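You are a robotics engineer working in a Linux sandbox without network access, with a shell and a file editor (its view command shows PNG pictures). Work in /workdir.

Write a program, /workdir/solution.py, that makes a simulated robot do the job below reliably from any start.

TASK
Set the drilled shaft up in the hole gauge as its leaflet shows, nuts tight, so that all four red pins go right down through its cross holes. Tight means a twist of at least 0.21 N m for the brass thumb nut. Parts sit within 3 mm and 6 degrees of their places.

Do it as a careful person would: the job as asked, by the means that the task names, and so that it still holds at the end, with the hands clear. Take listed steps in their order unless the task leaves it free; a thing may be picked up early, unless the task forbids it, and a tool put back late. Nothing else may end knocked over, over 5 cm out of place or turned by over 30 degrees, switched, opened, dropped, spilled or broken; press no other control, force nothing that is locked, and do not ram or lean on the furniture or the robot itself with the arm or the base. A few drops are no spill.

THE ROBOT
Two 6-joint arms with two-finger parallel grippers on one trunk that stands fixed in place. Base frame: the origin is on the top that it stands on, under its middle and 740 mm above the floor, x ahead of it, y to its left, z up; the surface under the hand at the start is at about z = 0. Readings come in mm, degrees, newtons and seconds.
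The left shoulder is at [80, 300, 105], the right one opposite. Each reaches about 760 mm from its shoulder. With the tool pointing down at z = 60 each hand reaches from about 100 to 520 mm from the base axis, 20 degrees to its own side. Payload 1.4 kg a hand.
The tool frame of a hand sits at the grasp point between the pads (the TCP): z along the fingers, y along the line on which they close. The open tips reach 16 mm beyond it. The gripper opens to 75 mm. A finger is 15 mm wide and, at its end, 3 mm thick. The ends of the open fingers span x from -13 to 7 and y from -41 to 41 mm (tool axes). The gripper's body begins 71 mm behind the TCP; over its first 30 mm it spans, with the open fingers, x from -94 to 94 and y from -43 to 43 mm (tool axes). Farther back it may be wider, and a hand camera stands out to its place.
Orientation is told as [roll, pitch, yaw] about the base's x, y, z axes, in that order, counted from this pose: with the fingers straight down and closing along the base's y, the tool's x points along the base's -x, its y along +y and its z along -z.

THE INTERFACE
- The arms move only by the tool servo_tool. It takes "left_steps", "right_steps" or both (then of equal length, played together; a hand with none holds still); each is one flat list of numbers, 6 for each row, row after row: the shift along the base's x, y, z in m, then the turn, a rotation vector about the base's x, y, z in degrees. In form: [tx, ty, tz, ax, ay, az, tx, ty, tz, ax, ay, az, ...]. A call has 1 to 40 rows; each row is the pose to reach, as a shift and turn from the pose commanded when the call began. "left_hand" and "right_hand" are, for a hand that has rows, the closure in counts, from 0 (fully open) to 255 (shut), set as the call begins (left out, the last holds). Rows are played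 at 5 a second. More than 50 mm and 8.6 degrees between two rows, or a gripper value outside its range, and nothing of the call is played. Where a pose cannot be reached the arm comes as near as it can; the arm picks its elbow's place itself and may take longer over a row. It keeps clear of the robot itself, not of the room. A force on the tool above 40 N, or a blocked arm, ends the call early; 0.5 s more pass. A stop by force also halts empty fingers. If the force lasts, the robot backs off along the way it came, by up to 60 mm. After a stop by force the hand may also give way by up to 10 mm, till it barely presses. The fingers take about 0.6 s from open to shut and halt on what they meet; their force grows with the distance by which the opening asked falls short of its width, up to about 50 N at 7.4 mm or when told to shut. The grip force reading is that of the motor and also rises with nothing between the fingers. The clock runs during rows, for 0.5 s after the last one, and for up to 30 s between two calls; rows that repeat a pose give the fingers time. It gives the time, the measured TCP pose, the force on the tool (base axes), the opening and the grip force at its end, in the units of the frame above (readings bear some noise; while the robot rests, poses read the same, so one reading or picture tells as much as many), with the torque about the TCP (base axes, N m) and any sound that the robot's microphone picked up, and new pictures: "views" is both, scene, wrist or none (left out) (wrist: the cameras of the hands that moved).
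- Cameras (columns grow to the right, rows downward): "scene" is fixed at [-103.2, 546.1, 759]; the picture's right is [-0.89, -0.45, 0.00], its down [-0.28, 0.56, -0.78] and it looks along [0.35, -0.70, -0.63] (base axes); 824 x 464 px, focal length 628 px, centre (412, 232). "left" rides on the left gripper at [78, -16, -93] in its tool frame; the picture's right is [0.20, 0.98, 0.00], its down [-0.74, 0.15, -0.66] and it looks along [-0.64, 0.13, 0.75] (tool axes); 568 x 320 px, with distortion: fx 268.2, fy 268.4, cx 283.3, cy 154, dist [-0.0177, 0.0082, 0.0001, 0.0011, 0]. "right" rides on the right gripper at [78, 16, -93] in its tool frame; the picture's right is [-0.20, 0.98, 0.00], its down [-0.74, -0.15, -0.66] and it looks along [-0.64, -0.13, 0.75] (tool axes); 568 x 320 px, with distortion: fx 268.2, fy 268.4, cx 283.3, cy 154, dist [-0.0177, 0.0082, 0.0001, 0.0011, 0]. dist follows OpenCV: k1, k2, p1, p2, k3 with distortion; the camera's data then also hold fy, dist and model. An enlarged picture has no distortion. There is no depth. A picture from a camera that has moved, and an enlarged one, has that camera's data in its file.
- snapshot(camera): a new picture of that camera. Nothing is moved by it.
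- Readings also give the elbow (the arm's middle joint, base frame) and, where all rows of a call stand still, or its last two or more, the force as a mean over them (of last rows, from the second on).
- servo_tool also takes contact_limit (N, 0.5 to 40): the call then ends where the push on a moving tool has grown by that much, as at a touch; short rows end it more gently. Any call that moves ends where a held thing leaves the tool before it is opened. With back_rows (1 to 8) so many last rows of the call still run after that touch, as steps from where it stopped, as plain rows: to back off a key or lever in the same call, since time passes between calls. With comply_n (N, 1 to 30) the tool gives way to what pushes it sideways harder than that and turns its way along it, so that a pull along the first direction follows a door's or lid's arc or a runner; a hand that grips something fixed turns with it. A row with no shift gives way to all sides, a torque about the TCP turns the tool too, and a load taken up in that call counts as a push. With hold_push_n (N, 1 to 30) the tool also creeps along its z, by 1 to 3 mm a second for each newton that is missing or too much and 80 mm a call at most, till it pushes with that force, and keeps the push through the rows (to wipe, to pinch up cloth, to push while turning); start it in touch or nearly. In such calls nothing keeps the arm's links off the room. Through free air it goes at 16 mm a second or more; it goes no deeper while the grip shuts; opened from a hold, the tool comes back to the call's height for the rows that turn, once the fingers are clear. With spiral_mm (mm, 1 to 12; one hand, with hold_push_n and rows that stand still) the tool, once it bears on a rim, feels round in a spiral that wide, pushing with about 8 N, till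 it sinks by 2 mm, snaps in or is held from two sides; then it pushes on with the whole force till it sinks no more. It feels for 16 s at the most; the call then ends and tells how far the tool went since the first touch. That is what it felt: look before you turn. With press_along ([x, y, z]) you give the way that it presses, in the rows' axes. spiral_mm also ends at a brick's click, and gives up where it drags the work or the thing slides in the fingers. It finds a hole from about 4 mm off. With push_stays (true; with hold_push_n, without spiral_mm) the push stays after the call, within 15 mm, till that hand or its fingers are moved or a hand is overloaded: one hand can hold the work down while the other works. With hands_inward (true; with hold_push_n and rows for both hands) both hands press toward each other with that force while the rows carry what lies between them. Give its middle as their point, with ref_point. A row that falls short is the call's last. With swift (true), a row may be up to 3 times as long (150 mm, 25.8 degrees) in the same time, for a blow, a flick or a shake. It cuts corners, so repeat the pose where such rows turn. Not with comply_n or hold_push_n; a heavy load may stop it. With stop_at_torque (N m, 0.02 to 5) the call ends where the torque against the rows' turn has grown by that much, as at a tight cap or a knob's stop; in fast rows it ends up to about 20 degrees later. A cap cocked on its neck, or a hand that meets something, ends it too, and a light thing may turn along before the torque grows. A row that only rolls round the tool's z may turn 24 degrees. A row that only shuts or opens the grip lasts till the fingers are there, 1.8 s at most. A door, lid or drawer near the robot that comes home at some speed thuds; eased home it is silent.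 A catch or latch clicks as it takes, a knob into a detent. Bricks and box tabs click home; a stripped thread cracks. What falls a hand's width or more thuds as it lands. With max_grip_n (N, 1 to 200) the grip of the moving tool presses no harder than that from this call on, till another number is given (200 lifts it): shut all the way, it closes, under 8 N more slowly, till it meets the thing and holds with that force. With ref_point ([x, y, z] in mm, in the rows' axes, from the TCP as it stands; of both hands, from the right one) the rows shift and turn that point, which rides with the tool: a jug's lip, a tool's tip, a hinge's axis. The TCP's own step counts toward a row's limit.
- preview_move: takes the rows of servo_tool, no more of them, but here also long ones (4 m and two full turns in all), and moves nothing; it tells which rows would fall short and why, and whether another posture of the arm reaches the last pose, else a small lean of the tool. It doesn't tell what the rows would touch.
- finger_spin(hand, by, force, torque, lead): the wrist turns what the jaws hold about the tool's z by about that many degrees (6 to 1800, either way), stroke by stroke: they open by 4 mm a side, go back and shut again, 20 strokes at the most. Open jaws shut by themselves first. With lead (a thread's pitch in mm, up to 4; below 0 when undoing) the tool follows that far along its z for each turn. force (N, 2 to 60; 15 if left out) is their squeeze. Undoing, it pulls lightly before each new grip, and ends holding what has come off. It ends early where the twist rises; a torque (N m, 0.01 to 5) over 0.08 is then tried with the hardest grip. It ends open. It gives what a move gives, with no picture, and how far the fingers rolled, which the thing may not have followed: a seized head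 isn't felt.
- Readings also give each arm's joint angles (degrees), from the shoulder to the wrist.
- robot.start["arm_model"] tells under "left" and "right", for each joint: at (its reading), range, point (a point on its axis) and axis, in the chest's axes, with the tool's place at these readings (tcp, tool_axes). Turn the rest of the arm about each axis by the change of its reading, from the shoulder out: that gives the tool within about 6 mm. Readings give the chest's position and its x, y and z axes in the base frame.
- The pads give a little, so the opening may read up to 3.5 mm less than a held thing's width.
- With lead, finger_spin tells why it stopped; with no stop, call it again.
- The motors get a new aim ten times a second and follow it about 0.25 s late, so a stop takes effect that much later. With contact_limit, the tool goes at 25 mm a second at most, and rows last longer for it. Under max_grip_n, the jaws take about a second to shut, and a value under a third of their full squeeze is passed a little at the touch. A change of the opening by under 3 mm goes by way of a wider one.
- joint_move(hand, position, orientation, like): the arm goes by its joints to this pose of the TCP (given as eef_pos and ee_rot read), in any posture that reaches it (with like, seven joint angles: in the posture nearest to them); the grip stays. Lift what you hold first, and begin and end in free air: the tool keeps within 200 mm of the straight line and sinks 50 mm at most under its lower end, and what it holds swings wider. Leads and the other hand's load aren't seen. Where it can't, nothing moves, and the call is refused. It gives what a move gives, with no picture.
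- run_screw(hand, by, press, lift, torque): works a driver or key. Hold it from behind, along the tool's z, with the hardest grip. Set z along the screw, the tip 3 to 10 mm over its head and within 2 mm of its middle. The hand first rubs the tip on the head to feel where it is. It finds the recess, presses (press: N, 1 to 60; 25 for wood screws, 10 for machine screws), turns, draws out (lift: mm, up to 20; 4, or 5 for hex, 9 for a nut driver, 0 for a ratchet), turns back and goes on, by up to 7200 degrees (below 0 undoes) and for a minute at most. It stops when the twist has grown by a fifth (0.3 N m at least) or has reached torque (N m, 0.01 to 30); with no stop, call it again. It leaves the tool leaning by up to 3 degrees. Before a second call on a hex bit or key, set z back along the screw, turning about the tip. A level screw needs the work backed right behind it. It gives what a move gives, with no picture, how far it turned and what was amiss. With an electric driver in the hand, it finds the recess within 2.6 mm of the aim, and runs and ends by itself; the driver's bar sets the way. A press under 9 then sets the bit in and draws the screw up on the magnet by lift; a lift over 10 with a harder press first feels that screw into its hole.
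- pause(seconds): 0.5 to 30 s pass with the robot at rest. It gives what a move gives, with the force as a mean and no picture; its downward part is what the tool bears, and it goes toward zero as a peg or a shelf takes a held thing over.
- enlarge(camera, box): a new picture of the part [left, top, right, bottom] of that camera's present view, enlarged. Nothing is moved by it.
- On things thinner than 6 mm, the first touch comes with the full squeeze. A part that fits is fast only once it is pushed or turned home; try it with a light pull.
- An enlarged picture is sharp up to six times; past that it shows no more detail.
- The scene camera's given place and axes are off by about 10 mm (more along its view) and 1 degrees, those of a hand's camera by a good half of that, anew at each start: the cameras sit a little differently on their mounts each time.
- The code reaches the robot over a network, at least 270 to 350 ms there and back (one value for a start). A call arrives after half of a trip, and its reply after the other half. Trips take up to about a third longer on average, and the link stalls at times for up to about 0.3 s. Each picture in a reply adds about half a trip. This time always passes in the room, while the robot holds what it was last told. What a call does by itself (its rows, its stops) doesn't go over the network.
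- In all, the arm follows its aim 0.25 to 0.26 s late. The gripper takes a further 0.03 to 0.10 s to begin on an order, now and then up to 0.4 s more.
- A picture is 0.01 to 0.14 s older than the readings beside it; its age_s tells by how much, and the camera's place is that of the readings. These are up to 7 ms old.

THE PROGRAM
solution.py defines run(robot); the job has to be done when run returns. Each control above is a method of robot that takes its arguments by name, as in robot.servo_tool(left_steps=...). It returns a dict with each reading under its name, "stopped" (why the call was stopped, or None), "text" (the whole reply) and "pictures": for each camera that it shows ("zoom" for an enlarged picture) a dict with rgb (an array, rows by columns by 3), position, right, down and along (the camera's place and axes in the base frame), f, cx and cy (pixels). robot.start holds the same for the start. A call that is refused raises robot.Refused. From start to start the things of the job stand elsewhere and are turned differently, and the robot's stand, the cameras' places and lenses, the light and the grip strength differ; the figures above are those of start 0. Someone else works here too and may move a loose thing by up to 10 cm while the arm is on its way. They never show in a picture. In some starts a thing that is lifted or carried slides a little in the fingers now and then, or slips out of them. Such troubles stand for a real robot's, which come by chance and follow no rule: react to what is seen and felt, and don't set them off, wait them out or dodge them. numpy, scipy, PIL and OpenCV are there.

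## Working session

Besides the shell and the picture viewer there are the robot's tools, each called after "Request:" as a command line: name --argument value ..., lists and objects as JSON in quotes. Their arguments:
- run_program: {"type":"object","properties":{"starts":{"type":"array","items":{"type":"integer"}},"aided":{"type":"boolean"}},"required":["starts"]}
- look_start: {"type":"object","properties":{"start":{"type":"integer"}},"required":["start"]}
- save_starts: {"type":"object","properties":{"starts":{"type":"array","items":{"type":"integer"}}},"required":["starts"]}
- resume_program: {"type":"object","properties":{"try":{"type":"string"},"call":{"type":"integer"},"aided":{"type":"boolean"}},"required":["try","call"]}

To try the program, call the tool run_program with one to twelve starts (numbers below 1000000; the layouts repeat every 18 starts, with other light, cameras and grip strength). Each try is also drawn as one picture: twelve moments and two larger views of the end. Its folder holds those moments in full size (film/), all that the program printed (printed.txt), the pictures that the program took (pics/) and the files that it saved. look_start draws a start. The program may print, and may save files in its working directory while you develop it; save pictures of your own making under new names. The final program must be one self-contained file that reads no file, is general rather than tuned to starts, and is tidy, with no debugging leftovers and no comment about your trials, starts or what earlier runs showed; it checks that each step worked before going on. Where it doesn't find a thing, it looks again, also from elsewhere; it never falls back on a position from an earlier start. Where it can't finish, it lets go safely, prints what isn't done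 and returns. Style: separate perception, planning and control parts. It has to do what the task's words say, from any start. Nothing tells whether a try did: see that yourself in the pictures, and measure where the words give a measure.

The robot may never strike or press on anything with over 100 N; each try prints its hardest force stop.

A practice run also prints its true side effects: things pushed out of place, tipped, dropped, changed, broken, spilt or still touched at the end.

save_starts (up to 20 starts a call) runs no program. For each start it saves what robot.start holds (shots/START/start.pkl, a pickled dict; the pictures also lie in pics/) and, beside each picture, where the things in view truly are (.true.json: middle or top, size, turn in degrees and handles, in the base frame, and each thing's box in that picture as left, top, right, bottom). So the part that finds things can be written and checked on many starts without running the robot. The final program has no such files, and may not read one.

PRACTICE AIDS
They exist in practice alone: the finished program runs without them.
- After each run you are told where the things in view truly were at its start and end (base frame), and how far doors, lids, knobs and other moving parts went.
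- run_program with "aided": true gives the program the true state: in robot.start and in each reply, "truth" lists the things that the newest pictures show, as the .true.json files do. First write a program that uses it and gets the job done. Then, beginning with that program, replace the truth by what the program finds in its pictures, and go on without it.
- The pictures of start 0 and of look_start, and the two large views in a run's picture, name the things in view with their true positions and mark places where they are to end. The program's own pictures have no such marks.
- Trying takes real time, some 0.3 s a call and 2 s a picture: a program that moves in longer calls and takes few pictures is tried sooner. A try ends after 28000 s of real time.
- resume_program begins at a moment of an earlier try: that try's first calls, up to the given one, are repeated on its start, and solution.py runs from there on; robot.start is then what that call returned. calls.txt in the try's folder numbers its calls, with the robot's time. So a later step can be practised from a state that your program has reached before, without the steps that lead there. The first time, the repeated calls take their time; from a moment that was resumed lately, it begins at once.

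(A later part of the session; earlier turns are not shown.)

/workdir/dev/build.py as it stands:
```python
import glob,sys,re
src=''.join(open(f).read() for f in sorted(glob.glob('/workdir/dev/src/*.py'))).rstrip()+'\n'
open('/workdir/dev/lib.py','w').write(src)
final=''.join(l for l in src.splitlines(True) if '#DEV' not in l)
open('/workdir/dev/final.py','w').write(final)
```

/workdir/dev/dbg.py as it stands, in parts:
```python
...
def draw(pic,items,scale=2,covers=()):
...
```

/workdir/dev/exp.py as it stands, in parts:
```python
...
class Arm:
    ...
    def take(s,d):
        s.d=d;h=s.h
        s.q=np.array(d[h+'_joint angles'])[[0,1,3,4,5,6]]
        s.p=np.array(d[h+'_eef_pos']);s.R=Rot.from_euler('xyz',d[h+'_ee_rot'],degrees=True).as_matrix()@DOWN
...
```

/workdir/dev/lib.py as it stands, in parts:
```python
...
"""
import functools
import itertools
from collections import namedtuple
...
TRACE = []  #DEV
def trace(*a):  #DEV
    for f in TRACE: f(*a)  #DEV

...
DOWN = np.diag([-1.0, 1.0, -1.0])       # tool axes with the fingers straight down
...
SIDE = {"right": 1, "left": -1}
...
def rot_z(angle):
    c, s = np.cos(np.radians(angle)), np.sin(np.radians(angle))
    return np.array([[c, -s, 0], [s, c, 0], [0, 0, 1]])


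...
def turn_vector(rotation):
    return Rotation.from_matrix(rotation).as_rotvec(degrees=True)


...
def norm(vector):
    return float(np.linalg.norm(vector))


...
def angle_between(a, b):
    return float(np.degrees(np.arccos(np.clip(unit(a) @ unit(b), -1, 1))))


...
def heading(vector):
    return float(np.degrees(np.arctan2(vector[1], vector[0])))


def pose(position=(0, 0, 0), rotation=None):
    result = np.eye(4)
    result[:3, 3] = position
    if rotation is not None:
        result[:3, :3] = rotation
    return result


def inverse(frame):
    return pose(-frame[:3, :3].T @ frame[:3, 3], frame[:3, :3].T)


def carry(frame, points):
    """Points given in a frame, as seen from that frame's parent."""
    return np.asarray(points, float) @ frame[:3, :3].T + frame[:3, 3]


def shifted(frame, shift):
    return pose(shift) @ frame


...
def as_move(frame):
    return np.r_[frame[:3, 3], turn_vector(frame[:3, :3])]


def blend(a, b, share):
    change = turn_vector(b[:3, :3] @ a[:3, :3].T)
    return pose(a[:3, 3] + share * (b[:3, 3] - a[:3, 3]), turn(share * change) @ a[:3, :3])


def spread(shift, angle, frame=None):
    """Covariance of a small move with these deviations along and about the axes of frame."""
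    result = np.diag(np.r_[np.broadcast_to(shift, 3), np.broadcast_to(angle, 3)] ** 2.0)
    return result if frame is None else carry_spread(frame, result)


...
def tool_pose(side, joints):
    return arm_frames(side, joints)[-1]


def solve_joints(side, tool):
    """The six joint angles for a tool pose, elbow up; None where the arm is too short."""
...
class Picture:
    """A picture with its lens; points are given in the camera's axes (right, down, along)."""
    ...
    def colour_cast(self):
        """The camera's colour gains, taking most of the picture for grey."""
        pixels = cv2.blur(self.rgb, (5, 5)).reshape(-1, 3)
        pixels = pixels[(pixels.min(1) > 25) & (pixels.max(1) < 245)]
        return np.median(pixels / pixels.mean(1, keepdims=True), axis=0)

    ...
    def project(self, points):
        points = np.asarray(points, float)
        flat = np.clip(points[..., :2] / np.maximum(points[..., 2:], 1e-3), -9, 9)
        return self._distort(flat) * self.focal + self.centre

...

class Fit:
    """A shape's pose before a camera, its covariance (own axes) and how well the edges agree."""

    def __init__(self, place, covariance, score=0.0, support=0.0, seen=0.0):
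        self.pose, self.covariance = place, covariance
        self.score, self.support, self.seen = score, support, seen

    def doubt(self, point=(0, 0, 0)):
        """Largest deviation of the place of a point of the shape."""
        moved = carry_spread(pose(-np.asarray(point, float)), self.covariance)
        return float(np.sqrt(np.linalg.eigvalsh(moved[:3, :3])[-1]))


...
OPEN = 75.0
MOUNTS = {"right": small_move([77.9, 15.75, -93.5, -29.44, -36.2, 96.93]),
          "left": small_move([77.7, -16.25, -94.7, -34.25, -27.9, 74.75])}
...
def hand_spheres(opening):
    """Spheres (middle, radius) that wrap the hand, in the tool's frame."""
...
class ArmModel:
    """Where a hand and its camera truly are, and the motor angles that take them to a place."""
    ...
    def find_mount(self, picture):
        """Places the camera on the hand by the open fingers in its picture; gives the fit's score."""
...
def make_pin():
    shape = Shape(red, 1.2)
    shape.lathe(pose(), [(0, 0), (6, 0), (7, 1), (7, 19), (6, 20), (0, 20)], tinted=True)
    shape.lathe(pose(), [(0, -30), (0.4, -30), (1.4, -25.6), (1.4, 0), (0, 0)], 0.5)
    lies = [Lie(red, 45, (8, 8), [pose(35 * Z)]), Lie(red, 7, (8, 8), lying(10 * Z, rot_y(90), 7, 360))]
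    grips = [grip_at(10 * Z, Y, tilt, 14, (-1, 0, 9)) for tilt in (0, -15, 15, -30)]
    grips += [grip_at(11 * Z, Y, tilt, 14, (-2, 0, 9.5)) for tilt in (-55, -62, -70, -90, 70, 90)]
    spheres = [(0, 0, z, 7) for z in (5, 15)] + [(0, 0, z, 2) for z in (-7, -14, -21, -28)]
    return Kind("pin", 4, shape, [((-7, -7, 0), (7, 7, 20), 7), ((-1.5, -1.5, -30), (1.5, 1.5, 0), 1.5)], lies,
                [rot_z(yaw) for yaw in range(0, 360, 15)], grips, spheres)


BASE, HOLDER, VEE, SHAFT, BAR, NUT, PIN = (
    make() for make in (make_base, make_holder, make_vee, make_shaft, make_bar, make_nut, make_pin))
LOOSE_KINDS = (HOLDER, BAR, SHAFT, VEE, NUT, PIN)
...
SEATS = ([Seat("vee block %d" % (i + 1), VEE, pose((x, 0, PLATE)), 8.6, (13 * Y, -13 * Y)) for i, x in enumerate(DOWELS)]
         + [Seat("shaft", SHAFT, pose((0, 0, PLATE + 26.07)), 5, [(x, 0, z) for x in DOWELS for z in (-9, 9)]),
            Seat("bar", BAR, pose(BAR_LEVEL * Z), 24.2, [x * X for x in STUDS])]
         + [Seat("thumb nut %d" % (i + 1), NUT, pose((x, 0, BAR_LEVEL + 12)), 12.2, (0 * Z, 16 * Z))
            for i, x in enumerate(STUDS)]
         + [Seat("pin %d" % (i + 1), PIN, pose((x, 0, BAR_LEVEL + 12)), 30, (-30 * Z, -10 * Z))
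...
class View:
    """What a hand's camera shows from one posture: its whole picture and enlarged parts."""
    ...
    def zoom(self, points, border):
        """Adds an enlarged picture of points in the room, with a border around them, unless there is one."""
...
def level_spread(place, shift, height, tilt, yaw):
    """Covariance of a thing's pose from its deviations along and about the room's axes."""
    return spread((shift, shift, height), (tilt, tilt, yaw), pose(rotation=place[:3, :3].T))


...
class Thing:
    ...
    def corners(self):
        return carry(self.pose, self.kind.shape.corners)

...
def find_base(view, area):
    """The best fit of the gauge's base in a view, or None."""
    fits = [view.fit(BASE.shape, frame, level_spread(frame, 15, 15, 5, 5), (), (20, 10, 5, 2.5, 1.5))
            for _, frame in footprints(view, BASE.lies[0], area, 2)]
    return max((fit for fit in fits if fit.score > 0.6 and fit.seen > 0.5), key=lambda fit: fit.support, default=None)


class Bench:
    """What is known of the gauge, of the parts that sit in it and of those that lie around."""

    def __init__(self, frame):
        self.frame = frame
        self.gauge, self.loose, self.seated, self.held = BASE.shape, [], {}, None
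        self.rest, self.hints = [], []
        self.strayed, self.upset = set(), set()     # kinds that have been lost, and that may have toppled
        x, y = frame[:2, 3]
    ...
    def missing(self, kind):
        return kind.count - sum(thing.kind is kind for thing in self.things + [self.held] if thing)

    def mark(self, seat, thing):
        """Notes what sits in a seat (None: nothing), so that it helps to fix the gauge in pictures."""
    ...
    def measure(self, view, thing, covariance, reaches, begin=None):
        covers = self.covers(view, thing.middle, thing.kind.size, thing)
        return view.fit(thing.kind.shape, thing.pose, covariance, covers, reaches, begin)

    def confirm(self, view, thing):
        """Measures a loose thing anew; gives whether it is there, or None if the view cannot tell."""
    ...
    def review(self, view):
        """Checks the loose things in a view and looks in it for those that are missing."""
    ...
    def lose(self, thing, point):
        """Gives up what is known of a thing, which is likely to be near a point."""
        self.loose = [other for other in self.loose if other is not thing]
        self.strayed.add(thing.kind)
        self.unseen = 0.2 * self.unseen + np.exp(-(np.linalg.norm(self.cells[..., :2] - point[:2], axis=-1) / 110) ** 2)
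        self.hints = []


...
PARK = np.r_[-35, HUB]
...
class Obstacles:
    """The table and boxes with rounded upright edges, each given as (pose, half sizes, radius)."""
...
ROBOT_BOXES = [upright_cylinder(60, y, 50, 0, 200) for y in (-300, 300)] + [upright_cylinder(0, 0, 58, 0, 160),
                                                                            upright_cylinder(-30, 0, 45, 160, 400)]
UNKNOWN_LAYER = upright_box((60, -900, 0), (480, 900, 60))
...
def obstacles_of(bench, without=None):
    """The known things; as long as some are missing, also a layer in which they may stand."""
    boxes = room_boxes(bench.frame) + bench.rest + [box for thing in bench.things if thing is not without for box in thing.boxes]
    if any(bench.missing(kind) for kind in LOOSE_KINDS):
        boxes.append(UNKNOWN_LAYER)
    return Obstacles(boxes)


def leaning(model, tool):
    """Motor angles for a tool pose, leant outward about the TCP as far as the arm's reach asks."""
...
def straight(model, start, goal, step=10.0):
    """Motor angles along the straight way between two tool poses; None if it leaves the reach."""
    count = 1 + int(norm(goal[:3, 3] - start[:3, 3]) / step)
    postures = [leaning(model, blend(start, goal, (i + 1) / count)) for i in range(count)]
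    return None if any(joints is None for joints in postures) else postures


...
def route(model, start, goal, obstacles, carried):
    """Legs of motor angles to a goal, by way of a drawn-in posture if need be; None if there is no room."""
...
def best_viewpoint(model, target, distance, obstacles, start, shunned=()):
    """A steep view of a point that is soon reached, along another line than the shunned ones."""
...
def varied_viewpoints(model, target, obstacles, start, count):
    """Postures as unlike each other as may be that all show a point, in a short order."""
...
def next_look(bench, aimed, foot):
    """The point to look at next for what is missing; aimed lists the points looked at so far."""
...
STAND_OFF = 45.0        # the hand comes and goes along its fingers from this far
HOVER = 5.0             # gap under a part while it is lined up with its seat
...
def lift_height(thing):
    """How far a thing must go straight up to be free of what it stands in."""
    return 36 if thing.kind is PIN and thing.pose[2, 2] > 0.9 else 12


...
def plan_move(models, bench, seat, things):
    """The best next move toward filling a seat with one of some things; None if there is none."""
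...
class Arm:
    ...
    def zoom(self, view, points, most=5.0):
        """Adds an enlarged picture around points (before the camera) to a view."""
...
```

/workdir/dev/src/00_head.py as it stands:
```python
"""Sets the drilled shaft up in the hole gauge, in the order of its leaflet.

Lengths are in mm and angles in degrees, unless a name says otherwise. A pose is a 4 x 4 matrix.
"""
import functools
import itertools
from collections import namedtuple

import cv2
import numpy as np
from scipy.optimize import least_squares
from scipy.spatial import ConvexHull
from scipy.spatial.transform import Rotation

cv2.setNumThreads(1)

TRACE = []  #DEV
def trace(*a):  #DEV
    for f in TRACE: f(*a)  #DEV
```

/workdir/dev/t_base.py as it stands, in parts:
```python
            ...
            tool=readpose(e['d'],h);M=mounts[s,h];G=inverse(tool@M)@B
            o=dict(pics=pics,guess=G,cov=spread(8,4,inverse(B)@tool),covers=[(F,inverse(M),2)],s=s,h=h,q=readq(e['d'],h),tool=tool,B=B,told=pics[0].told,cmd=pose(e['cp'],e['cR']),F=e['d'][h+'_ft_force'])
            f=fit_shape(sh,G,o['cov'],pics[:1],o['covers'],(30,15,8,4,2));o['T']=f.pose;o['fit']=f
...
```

```bash
cd /workdir/dev; sed -i 's/for tilt in (-55, -62, -70, -90, 70, 90)/for tilt in (-55, -62, -70, -80, -90, -105, 70, 90, 110)/' src/30_parts.py
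cat > src/60_control.py <<'E'


# ======================================================================================
# Control: one arm
# ======================================================================================

# The angle by which friction lets each joint rest off its command; the signs keep the TCP quiet.
SLACK = np.array([0.35, 0.7, -0.8, 0.5, 0.55, 0.4])
GRIP_FORCE = 40


class Trouble(Exception):
    """A step did not go as planned."""


class Arm:
    """Moves one arm by motor angles, and shakes its joints free of friction where it must be exact."""

    def __init__(self, robot, side):
        self.robot, self.side, self.model = robot, side, ArmModel(side)
        self.cast = Picture(robot.start["pictures"][side]).colour_cast()
        self._take(robot.start)
        self.command = self.read
        self.load = None        # pose of the held thing in the tool's frame

    def _take(self, reply):
        self.reply = reply
        angles = Rotation.from_euler("xyz", reply[self.side + "_ee_rot"], degrees=True)
        self.read = pose(reply[self.side + "_eef_pos"], angles.as_matrix() @ DOWN)
        self.joints = np.array(reply[self.side + "_joint angles"], float)[[0, 1, 3, 4, 5, 6]]
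        exact = solve_joints(self.side, self.read)
        if exact is not None and np.abs(exact - self.joints).max() < 0.3:
            self.joints = exact
        self.opening = reply[self.side + "_gripper_width"]

    @property
    def tool(self):
        return self.model.tool(self.joints)

    @property
    def aim(self):
        """The commanded motor angles."""
        joints = solve_joints(self.side, self.command)
        return self.joints if joints is None else joints

    def reach(self, tool):
        joints = leaning(self.model, tool)
        if joints is None:
            raise Trouble("the %s arm cannot reach %s" % (self.side, tool[:3, 3].round()))
        return joints

    def play(self, postures, opening=None, look=False, **options):
        """Plays one row for each posture."""
        if opening is not None:
            options[self.side + "_hand"] = int(np.clip(round((75.2 - opening) / 0.2955), 0, 255))
        for first in range(0, len(postures), 40):
            tools = [tool_pose(self.side, joints) for joints in postures[first:first + 40]]
            rows = [np.r_[(tool[:3, 3] - self.command[:3, 3]) / 1000, turn_vector(tool[:3, :3] @ self.command[:3, :3].T)]
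                    for tool in tools]
            if look and first + 40 >= len(postures):
                options["views"] = "wrist"
            self._take(self.robot.servo_tool(**{self.side + "_steps": np.ravel(rows).tolist()}, **options))
            self.command = self.read if self.reply["stopped"] else tools[-1]
            trace('play', self, len(rows), options)  #DEV
            if self.reply["stopped"]:
                raise Trouble("the %s arm was stopped: %s" % (self.side, self.reply["stopped"]))

    def timed(self, leg, pace):
        """Postures along a leg, at most pace mm apart, that begin and end gently."""
        dense = np.vstack([np.linspace(a, b, 4)[:-1] for a, b in zip(leg, leg[1:])] + [leg[-1]])
        tools = [tool_pose(self.side, joints) for joints in dense]
        moves = [as_move(inverse(a) @ b) for a, b in zip(tools, tools[1:])]
        effort = np.r_[0, np.cumsum([max(norm(m[:3]) / pace, norm(m[3:]) / 7.5) + 1e-6 for m in moves])]
        count = int(1.3 * effort[-1]) + 1
        shares = np.arange(1, count + 1) / count
        eased = effort[-1] * (shares - 0.3 * np.sin(2 * np.pi * shares) / (2 * np.pi))
        return list(np.column_stack([np.interp(eased, effort, column) for column in dense.T]))

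    def follow(self, legs, pace=40, **options):
        legs = [[self.aim] + list(legs[0])] + list(legs[1:])
        postures = [joints for leg in legs for joints in self.timed(leg, pace)]
        self.play(postures + postures[-1:] * (2 if options.get("look") else 0), **options)

    def glide(self, tool, pace=2.0, strength=1.3, fade=4, **options):
        """Goes straight to a tool pose, pace mm a row, with a shaking that then fades."""
        start = self.model.tool(self.aim)
        change = as_move(inverse(start) @ tool)
        count = 1 + int(max(norm(change[:3]) / pace, norm(change[3:]) / 2))
        postures = [self.reach(blend(start, tool, (i + 1) / count)) for i in range(count)]
        strengths = np.r_[[strength] * count, np.linspace(strength, 0.8, fade), 0]
        postures += postures[-1:] * (fade + 1)
        self.play([joints + (-1) ** i * strengths[i] * SLACK for i, joints in enumerate(postures)], **options)

    def settle(self, tool, pace=4.0, **options):
        """Comes to rest exactly at a tool pose in free air, and takes what is left over into account."""
        self.glide(tool, pace, 2.2, 9, **options)
        self.command = blend(self.command, self.read, 0.8)

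    def grip(self, opening):
        self.play([self.aim] * 3, opening=opening, max_grip_n=GRIP_FORCE)

    def spin(self, **options):
        self._take(self.robot.finger_spin(hand=self.side, **options))
        self.command = self.read
        trace('spin', self, options)  #DEV

    def view(self):
        """What the hand's camera shows now."""
        def enlarge(box):
            return Picture(self.robot.enlarge(camera=self.side, box=box)["pictures"]["zoom"], self.cast)

        pictures = self.reply.get("pictures") or {}
        if self.side not in pictures:
            pictures = self.robot.snapshot(camera=self.side)["pictures"]
        return View(Picture(pictures[self.side], self.cast), self.model, self.joints, self.opening, enlarge)
E
cat > src/70_job.py <<'E'


# ======================================================================================
# Control: the job
# ======================================================================================

NUT_TORQUE = 0.35       # N m


class Job:
    """Finds the gauge and its parts, and fills the seats one after the other."""

    def __init__(self, robot):
        self.arms = {side: Arm(robot, side) for side in SIDE}
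        self.models = {}        # of the arms that have been calibrated
        self.active = None      # the arm that is not parked
        self.bench = None

    # ---- Getting about

    def obstacles(self):
        return obstacles_of(self.bench) if self.bench else Obstacles(ROBOT_BOXES + [UNKNOWN_LAYER])

    def travel(self, arm, joints, **options):
        """Takes an arm to a posture over all that is known, with the other arm out of the way."""
        if self.active not in (None, arm):
            self.park()
        self.active = arm
        carried = hand_spheres(round(max(arm.opening, options.get("opening", 0))))
        if arm.load is not None:
            spheres = self.bench.held.kind.spheres
            carried = np.vstack([carried, np.c_[carry(arm.load, spheres[:, :3]), spheres[:, 3]]])
        legs = route(arm.model, arm.aim, joints, self.obstacles(), carried)
        if legs is None:
            raise Trouble("the %s arm finds no free way" % arm.side)
        arm.follow(legs, 40 if arm.load is None else 25, **options)

    def park(self):
        if self.active:
            self.travel(self.active, PARK)
            self.active = None

    def look_at(self, arm, target, distance, shunned=()):
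        """A view of a point and its line of sight; None for both if the arm has no way to see it."""
        joints, sight = best_viewpoint(arm.model, target, distance, self.obstacles(), arm.aim, shunned)
        if joints is None:
            return None, None
        self.travel(arm, joints, opening=OPEN, look=True)
        return arm.view(), sight

    # ---- Getting to know the arms and the bench

    def prepare(self):
        for arm in self.arms.values():
            arm.follow([straight(arm.model, arm.tool, shifted(arm.tool, (-25, 0, 90)))])
            self.travel(arm, PARK, look=True)
            arm.cast = arm.cast * arm.view().pictures[0].colour_cast()
            self.active = None
        self.locate_gauge(self.arms["right"])
        for side in ("right", "left"):
            if side == "right" or norm(self.bench.frame[:3, 3] - self.arms[side].model.foot) < 520:
                self.calibrate(self.arms[side])

    def locate_gauge(self, arm):
        for x, y in [(x, y) for x in (260, 330, 200) for y in (-150, -350, 30, -500)]:
            view, _ = self.look_at(arm, np.array([x, y, 0.0]), 300)
            fit = view and find_base(view, ((100, -650), (430, 250)))
            if fit:
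                yaw = heading(fit.pose[:3, 0]) % 180 - 180
                self.bench = Bench(pose((*fit.pose[:2, 3], 0), rot_z(yaw)))
                return
        raise Trouble("the gauge's base was not found")

    def calibrate(self, arm):
        """Fits an arm's model to views of the base from unlike postures; the first arm also fixes the base."""
        model, frame, views = arm.model, self.bench.frame, []

        def refit():
            fits = [(view, sight_base(view, frame)) for view in views]
            sightings = [(view.joints, inverse(view.camera) @ fit.pose) for view, fit in fits if fit]
            trace('calib', arm.side, len(views), len(sightings))  #DEV
            return len(sightings), model.calibrate(frame, sightings, not self.models) if sightings else (frame, np.inf)

        for count in (4, 7, 8, 9):
            for joints in varied_viewpoints(model, frame[:3, 3] + 15 * Z, self.obstacles(), arm.aim, count):
                self.travel(arm, joints, opening=OPEN, look=True)
                views.append(arm.view())
            model.find_mount(mean_picture([view.pictures[0] for view in views]))
            seen, (frame, misfit) = refit()
            trace('calibrated', model, frame, seen, misfit)  #DEV
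            if seen >= 8 and misfit < 1.2:
                break
        if seen < 5 or misfit > 2:
            raise Trouble("the %s arm's pictures of the base do not agree" % arm.side)
        if not self.models:
            self.bench = Bench(frame)
        self.models[arm.side] = model

    def search(self):
        """Looks about until all parts are accounted for, or nothing more turns up."""
        bench, aimed, sights = self.bench, [], []
        for count in range(30):
            if not any(bench.missing(kind) for kind in LOOSE_KINDS):
                return
            if count == 12:
                bench.upset.update(LOOSE_KINDS)
            target = next_look(bench, aimed, (self.active or self.arms["right"]).model.foot)
            shunned = [sight for point, sight in zip(aimed, sights) if sight is not None and norm(point - target) < 70]
            side = min(self.models, key=lambda side: norm(target - self.models[side].foot)
                       - 80 * (self.arms[side] is self.active))
            view, sight = self.look_at(self.arms[side], target, 200 if shunned else 260, shunned)
            aimed.append(target)
            sights.append(sight)
            if view:
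                bench.review(view)
            trace('search', side, target, view, bench)  #DEV

    # ---- Picking up and putting down

    def pick(self, move):
        """Takes hold of a thing and lifts it free; gives False if it is no longer where it was seen."""
        arm, thing, grip, bench = self.arms[move.side], move.thing, move.grip, self.bench
        thing.pose = move.take.pose
        self.travel(arm, arm.reach(thing.pose @ grip.tool @ pose(-STAND_OFF * Z)), opening=move.take.opening, look=True)
        view = arm.view()
        view.zoom(thing.corners, 10)
        thing.distance = np.inf
        if not bench.confirm(view, thing):
            bench.lose(thing, thing.middle)
            return False
        if norm(thing.pose[:3, 3] - move.take.pose[:3, 3]) > 8:
            return False
        arm.settle(thing.pose @ grip.tool @ pose(-24 * Z), 6)
        for _ in range(3):
            arm.glide(thing.pose @ grip.tool, 3, 1.6, 6, look=True)
            view = arm.view()
            view.zoom(thing.corners, 5)
            fit = bench.measure(view, thing, level_spread(thing.pose, 1.5, 1, 1, 2), (3, 1.5, 0.8, 0.5))
            if fit.score > 0.5:
                thing.pose = fit.pose
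            miss = (inverse(arm.tool) @ thing.pose @ grip.tool)[:3, 3]
            trace('at grip', thing.kind, view, fit, miss)  #DEV
            if np.all(np.abs(miss) < (2, 1.5, 1.5)):
                break
        arm.grip(0)
        trace('gripped', arm.opening, grip.width)  #DEV
        if not -4 < arm.opening - grip.width < 2:
            arm.grip(move.take.opening)
            raise Trouble("the fingers did not close on the %s" % thing.kind.name)
        bench.loose.remove(thing)
        bench.held, arm.load = thing, inverse(grip.tool) @ pose(grip.tool[:3, :3] @ (miss * (1, 0, 1)))
        arm.glide(shifted(arm.model.tool(arm.aim), (lift_height(thing) + 8) * Z), 4, look=True)
        self.measure_load(arm, arm.view(), (1.5, 0.7, 1.5), (1.5, 3, 1.5))
        return True

    def measure_load(self, arm, view, shift, angle):
        """Measures how the held thing sits in the hand, from a guess with these deviations (tool axes)."""
        thing = self.bench.held
        thing.pose = arm.tool @ arm.load
        view.zoom(carry(thing.pose, np.clip(thing.kind.shape.corners, -45, 45)), 8)
        covariance = spread(shift, angle, inverse(arm.load) @ pose(8 * Z))
        fit = view.fit(thing.kind.shape, thing.pose, covariance, (), (3, 1.5, 0.8, 0.5))
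        trace('load', thing.kind, view, fit, as_move(inverse(arm.tool) @ fit.pose @ inverse(arm.load)))  #DEV
        if fit.score < 0.45:
            raise Trouble("the %s is not seen in the hand" % thing.kind.name)
        thing.pose, arm.load = fit.pose, inverse(arm.tool) @ fit.pose

    def let_go(self, arm, opening):
        """Opens the fingers without strain on what they hold, and draws the hand back."""
        thing = self.bench.held
        arm.glide(arm.tool, 2, 1.2, 5)
        thing.pose, thing.distance = arm.tool @ arm.load, np.inf
        arm.grip(opening)
        self.bench.held = arm.load = None
        self.bench.loose.append(thing)
        arm.glide(arm.model.tool(arm.aim) @ pose(-STAND_OFF * Z), 6, 1.0, 1, look=True)
        return thing

    def set_down(self, move):
        arm = self.arms[move.side]
        tool = move.put.pose @ inverse(arm.load)
        self.travel(arm, arm.reach(shifted(tool, 15 * Z)))
        arm.settle(shifted(tool, 7 * Z))
        arm.glide(shifted(tool, -2 * Z), 1.5)
        thing = self.let_go(arm, move.put.opening)
        self.bench.confirm(arm.view(), thing)

    # ---- Fitting parts into the gauge

    def sight_gauge(self, view, frame):
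        """The gauge's pose as the arm sees it from here."""
        bench = self.bench
        covers = [(thing.kind.shape, thing.pose) for thing in bench.loose + [bench.held]
                  if thing and norm(thing.middle - frame[:3, 3]) < 200]
        fit = view.fit(bench.gauge, frame, spread(2.5, 0.8), covers, (4, 2, 1, 0.6))
        trace('gauge', bench.gauge, view, fit, as_move(inverse(frame) @ fit.pose))  #DEV
        if fit.score < 0.45:
            raise Trouble("the gauge is not seen clearly")
        return fit.pose

    def insert(self, move):
        """Lines the held part up over its seat and lowers it, by what the pictures show of both."""
        arm, seat, frame = self.arms[move.side], move.seat, self.bench.frame
        goal = inverse(frame) @ move.put.pose
        short = goal[2, 3] - seat.pose[2, 3]

        def tool_at(height):
            return frame @ shifted(goal, (height - short) * Z) @ inverse(arm.load)

        def sight():
            view = arm.view()
            self.measure_load(arm, view, 1.0, 1.5)
            seen = self.sight_gauge(view, frame)
            misses = carry(inverse(seen) @ self.bench.held.pose, seat.feelers) - carry(goal, seat.feelers)
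            trace('sight', seat, misses + short * Z, inverse(seen) @ arm.model.tool(arm.aim) @ arm.load, arm)  #DEV
            return seen, float(np.linalg.norm(misses[:, :2], axis=1).max()), float(misses[:, 2].mean()) + short

        self.travel(arm, arm.reach(tool_at(seat.entry + HOVER + 8)), look=True)
        frame, _, _ = sight()
        for attempt in range(6):
            arm.settle(tool_at(seat.entry + HOVER), look=True)
            frame, aside, height = sight()
            if aside < 0.5 + 0.1 * attempt:
                break
        floor = seat.entry - 3 if seat.kind is NUT else short
        aimed = height
        while height > floor + 0.6:
            if aimed < height - 9 or aimed < floor - 6:
                break
            aimed = max(aimed - 9, min(floor - 1, aimed - 2))
            arm.glide(tool_at(aimed), 1.5, look=True)
            frame, aside, height = sight()
        if seat.kind is NUT:
            return self.tighten(arm, move)
        if height > floor + 1.5:
            arm.glide(tool_at(seat.entry + HOVER + 8), 3)
            raise Trouble("the %s stuck %.1f mm above its seat" % (seat.name, height))
        self.let_go(arm, move.put.opening)

    def tighten(self, arm, move):
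        arm.glide(arm.model.tool(arm.aim), 2, 1.0, 1)
        for _ in range(6):
            arm.spin(by=900, force=15, torque=NUT_TORQUE, lead=1.25)
            if "twist" in str(arm.reply["stopped"]):
                break
        thing = self.bench.held
        thing.pose = move.put.pose
        self.bench.held = arm.load = None
        self.bench.loose.append(thing)
        arm.glide(arm.model.tool(arm.aim) @ pose(-STAND_OFF * Z), 6, 1.0, 1, look=True)

    def check_seat(self, arm, seat, thing):
        """Measures a part against its seat, and marks it as seated if it is; gives whether it is."""
        view = arm.view()
        view.zoom(carry(thing.pose, np.clip(thing.kind.shape.corners, -45, 45)), 10)
        frame = self.sight_gauge(view, self.bench.frame)
        guess = min((frame @ seat.pose @ twin for twin in seat.kind.twins),
                    key=lambda place: norm(as_move(inverse(place) @ thing.pose)[3:]))
        fit = view.fit(seat.kind.shape, guess, level_spread(guess, 0.7, 3, 2, 2), [(self.bench.gauge, frame)])
        misses = carry(fit.pose, seat.feelers) - carry(guess, seat.feelers)
        trace('check', seat.kind, view, fit, misses @ frame[:3, :3])  #DEV
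        if fit.score < 0.6 or np.abs(misses).max() > 1.5:
            return False
        thing.pose = self.bench.frame @ seat.pose
        self.bench.loose.remove(thing)
        self.bench.mark(seat, thing)
        return True

    def fill(self, seat):
        for _ in range(6):
            self.search()
            things = [thing for thing in self.bench.loose if thing.kind is seat.kind]
            move = plan_move(self.models, self.bench, seat, things)
            trace('move', seat, move)  #DEV
            if move is None:
                raise Trouble("no way to bring in the %s" % seat.name)
            if not self.pick(move):
                continue
            if move.seat is None:
                self.set_down(move)
                continue
            self.insert(move)
            if self.check_seat(self.arms[move.side], seat, move.thing):
                return
            raise Trouble("not seated")


def run(robot):
    job = Job(robot)
    trace('job', job)  #DEV
    job.prepare()
    for seat in SEATS:
        job.fill(seat)
    job.park()
E
python3 - <<'E'
p='/workdir/dev/src/40_bench.py';s=open(p).read()
s=s.replace('''class Bench:''','''def sight_base(view, frame):
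    """The fit of the base in a view, where it is known to be about at frame; or None."""
    fit = view.fit(BASE.shape, frame, spread(8, 3), (), (12, 6, 3, 1.5, 1))
    if fit.score < 0.75:
        fit = find_base(view, (frame[:2, 3] - 70, frame[:2, 3] + 70))
        if fit and fit.pose[:3, 0] @ frame[:3, 0] < 0:
            fit.pose = fit.pose @ pose(rotation=rot_z(180))
    return fit if fit and fit.score > 0.68 and fit.seen > 0.4 else None


class Bench:''');open(p,'w').write(s)
p='/workdir/dev/src/20_shape.py';s=open(p).read()
s=s.replace('''class Fit:''','''def mean_picture(pictures):
    mean = copy.copy(pictures[0])
    mean.rgb = np.mean([picture.rgb for picture in pictures], axis=0)
    return mean


class Fit:''');open(p,'w').write(s)
p='/workdir/dev/src/00_head.py';s=open(p).read()
s=s.replace("import functools\n","import copy\nimport functools\n");open(p,'w').write(s)
E
cat > harness.py <<'E'
"""dev harness: runs lib with tracing into log.txt and overlay jpgs"""
from dbg import *
import lib,os,time,traceback,copy
class Log:
    def __init__(s,robot): s.f=open('log.txt','a');s.n=0;s.job=None;s.robot=robot;s.clock=0;s.t0=time.time();os.makedirs('ov',exist_ok=True)
    def w(s,*a): print('%4.0f'%s.clock,*a,file=s.f,flush=True)
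    def pic(s,tag,view,items):
        s.n+=1;back=inverse(view.camera);it=[(sh,back@T) for sh,T in items];cv=[(view.fingers,inverse(view.model.mount),0)]
        ps=[view.pictures[0]]
        if len(view.pictures)>1 and items:
            c=carry(it[0][1],it[0][0].corners.mean(0));ps.append(min(view.pictures[:0:-1],key=lambda p:norm(p.project(c)-p.size/2)))
        ims=[draw(p,it,1,cv) for p in ps];h=max(i.shape[0] for i in ims)
        cv2.imwrite('ov/%03d.jpg'%s.n,np.hstack([np.pad(i,((0,h-i.shape[0]),(0,0),(0,0))) for i in ims])[...,::-1],[1,92]);return '#%d'%s.n
    def __call__(s,tag,*a):
        r1=lambda x:np.round(np.asarray(x,float),1).tolist()
        if tag=='job': s.job=a[0]
        elif tag=='play':
            arm=a[0];s.clock=arm.reply['clock']
            if arm.reply['stopped']: s.w('STOP',arm.side,arm.reply['stopped'],arm.opening,r1(arm.tool[:3,3]))
        elif tag=='spin':
            arm=a[0];s.clock=arm.reply['clock'];s.w('spin',a[1],'|',arm.reply['stopped'],'|',[l for l in arm.reply['text'].split('\n') if not l.startswith(('left_','right_','chest','clock'))],r1(arm.tool[:3,3]),arm.joints.round(),arm.opening)
        elif tag in('cand','confirm','at grip','load','check','gauge'):
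            k,view,fit,x=a;sh=k if tag=='gauge' else k.shape
            p=s.pic(tag,view,[(sh,fit.pose)]) if tag!='confirm' or len(view.pictures)>1 or fit.score<.6 else ''
            s.w('   ',tag,getattr(k,'name',''),'s%.2f v%.2f'%(fit.score,fit.seen),r1(fit.pose[:3,3]) if tag in('cand','confirm') else '',r1(x) if tag!='cand' else round(x,2),p)
        elif tag=='sight':
            seat,m,cmd,arm=a;s.w('  sight',seat.name,r1(m),'cmd',r1(cmd[:3,3]-seat.pose[:3,3]),'F',arm.reply[arm.side+'_ft_force'],'w',arm.opening)
        elif tag=='search':
            side,t,view,b=a;s.w('search',side,r1(t),{k.name:b.missing(k) for k in LOOSE_KINDS if b.missing(k)},s.pic(tag,view,[(t.kind.shape,t.pose) for t in b.loose]) if view else None)
        elif tag=='move':
            seat,m=a
            try:
                j=copy.copy(s.job.__dict__);j['arms']={h:{k:v for k,v in x.__dict__.items() if k not in('robot','reply')} for h,x in s.job.arms.items()};j['active']=s.job.active and s.job.active.side
                P=pickle.Pickler(open('state_%d.pkl'%s.calls,'wb'));K=(BASE,)+LOOSE_KINDS;P.persistent_id=lambda o:K.index(o) if isinstance(o,Kind) else None;P.dump(j)
            except Exception as e: s.w('nopickle',e)
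            tl=lambda h:angle_between((h.pose@m.grip.tool)[:3,2],-Z)
            s.w('MOVE call',s.calls,'real %.0f'%(time.time()-s.t0),seat.name,m and '%s c%.0f from %s tilt %.0f>%.0f open %.0f>%.0f w%.0f %s'%(m.side,m.cost,m.thing.pose[:3,3].round(),tl(m.take),tl(m.put),m.take.opening,m.put.opening,m.grip.width,'' if m.seat else 'relay %s'%m.put.pose[:3,3].round()))
        elif tag=='calibrated': m,f,n,mis=a;s.w('calibrated',m.side,n,'%.2f'%mis,'frame',r1(f[:3,3]),'%.1f'%heading(f[:3,0]),'off',r1(m.offsets),'mount',r1(as_move(inverse(MOUNTS[m.side])@m.mount)))
        elif tag=='route':
            if a[0]<-6 or a[1]>1: s.w('   route',round(a[0]),a[1])
        else: s.w(tag,*[r1(x) if isinstance(x,np.ndarray) else x for x in a])
class Counter:
    def __init__(s,robot,log): s._r=robot;s._l=log;log.calls=0
    def __getattr__(s,k):
        v=getattr(s._r,k)
        if k in('start','Refused'): return v
        def f(**kw): s._l.calls+=1;return v(**kw)
        return f
def load_state(f):
    U=pickle.Unpickler(open(f,'rb'));U.persistent_load=lambda i:((BASE,)+LOOSE_KINDS)[i];return U.load()
def run(robot,body=None):
    log=Log(robot);lib.TRACE.append(log)
    try: (body or lib.run)(Counter(robot,log))
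    except Exception as e: log.w('EXC',traceback.format_exc()[-900:]);print('EXC',repr(e))
    log.w('END real %.0f cpu %.0f'%(time.time()-log.t0,time.process_time()))
    if log.job and log.job.bench: print('seated',len(log.job.bench.seated),'clock',log.clock)
E
cat > /workdir/solution.py <<'E'
import sys
sys.path.insert(0,'/workdir/dev')
from harness import run
E
python3 build.py; cd /tmp; python3 -c "
import sys;sys.path.insert(0,'/workdir');import solution"; python3 -m pyflakes /workdir/dev/lib.py 2>&1 | head
```

```text
python3.13: No module named pyflakes
```

Request:
run_program --starts '[4]'

```text
start 4: the program ran to its end; ended at 478 s after 226 calls; force stops 0; side effects: none; picture: runs/010_start4/film.png
truly, at the start (base frame, mm): vee block middle [372.0, -48.0, 15.0], turned 106.0 degrees; vee block middle [239.0, -249.0, 15.0], turned -15.0 degrees; drilled shaft middle [427.0, 65.0, 21.0], turned -90.0 degrees; gauge bar middle [427.0, -190.0, 6.0], turned -90.0 degrees; check pin middle [117.0, 136.0, 7.0], turned -96.0 degrees; check pin middle [369.0, 157.0, 30.0], turned 81.0 degrees; check pin middle [319.0, 120.0, 30.0], turned 81.0 degrees; check pin middle [363.0, 114.0, 30.0], turned 81.0 degrees; brass thumb nut middle [348.0, -259.0, 8.0], turned 134.0 degrees; brass thumb nut middle [284.0, -318.0, 8.0], turned -166.0 degrees; long pillar middle [382.0, 256.0, 52.0], turned 90.0 degrees; roller shaft middle [382.0, 368.0, 75.0], turned 90.0 degrees; thumb nut middle [322.0, 256.0, 16.0], turned 90.0 degrees; toothed pulley middle [322.0, 368.0, 15.0], turned 90.0 degrees; kitting board middle [292.0, 312.0, 17.0], turned -90.0 degrees; feed roller middle [262.0, 312.0, 19.0], turned 90.0 degrees
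truly, at the end (base frame, mm): vee block middle [287.0, 1.0, 33.0], turned 90.0 degrees; vee block middle [287.0, -121.0, 33.0], turned 90.0 degrees; drilled shaft middle [287.0, -61.0, 44.0], turned -90.0 degrees; gauge bar middle [427.0, -190.0, 6.0], turned -90.0 degrees; check pin middle [117.0, 136.0, 7.0], turned -96.0 degrees; check pin middle [369.0, 157.0, 30.0], turned 81.0 degrees; check pin middle [319.0, 120.0, 30.0], turned 81.0 degrees; check pin middle [363.0, 114.0, 30.0], turned 81.0 degrees; brass thumb nut middle [348.0, -259.0, 8.0], turned 134.0 degrees; brass thumb nut middle [284.0, -318.0, 8.0], turned -166.0 degrees; hole gauge base middle [287.0, -60.0, 39.0], turned -90.0 degrees; single shaft rest middle [425.0, 65.0, 12.0], turned -90.0 degrees; pin holder middle [344.0, 139.0, 18.0], turned -99.0 degrees; hole gauge leaflet middle [561.0, -90.0, 133.0], turned -90.0 degrees; navy work shirt middle [111.0, -686.0, 18.0]; thumb nut middle [322.0, 256.0, 16.0], turned 90.0 degrees
EXC Trouble('not seated')
seated 2 clock 477.2
```

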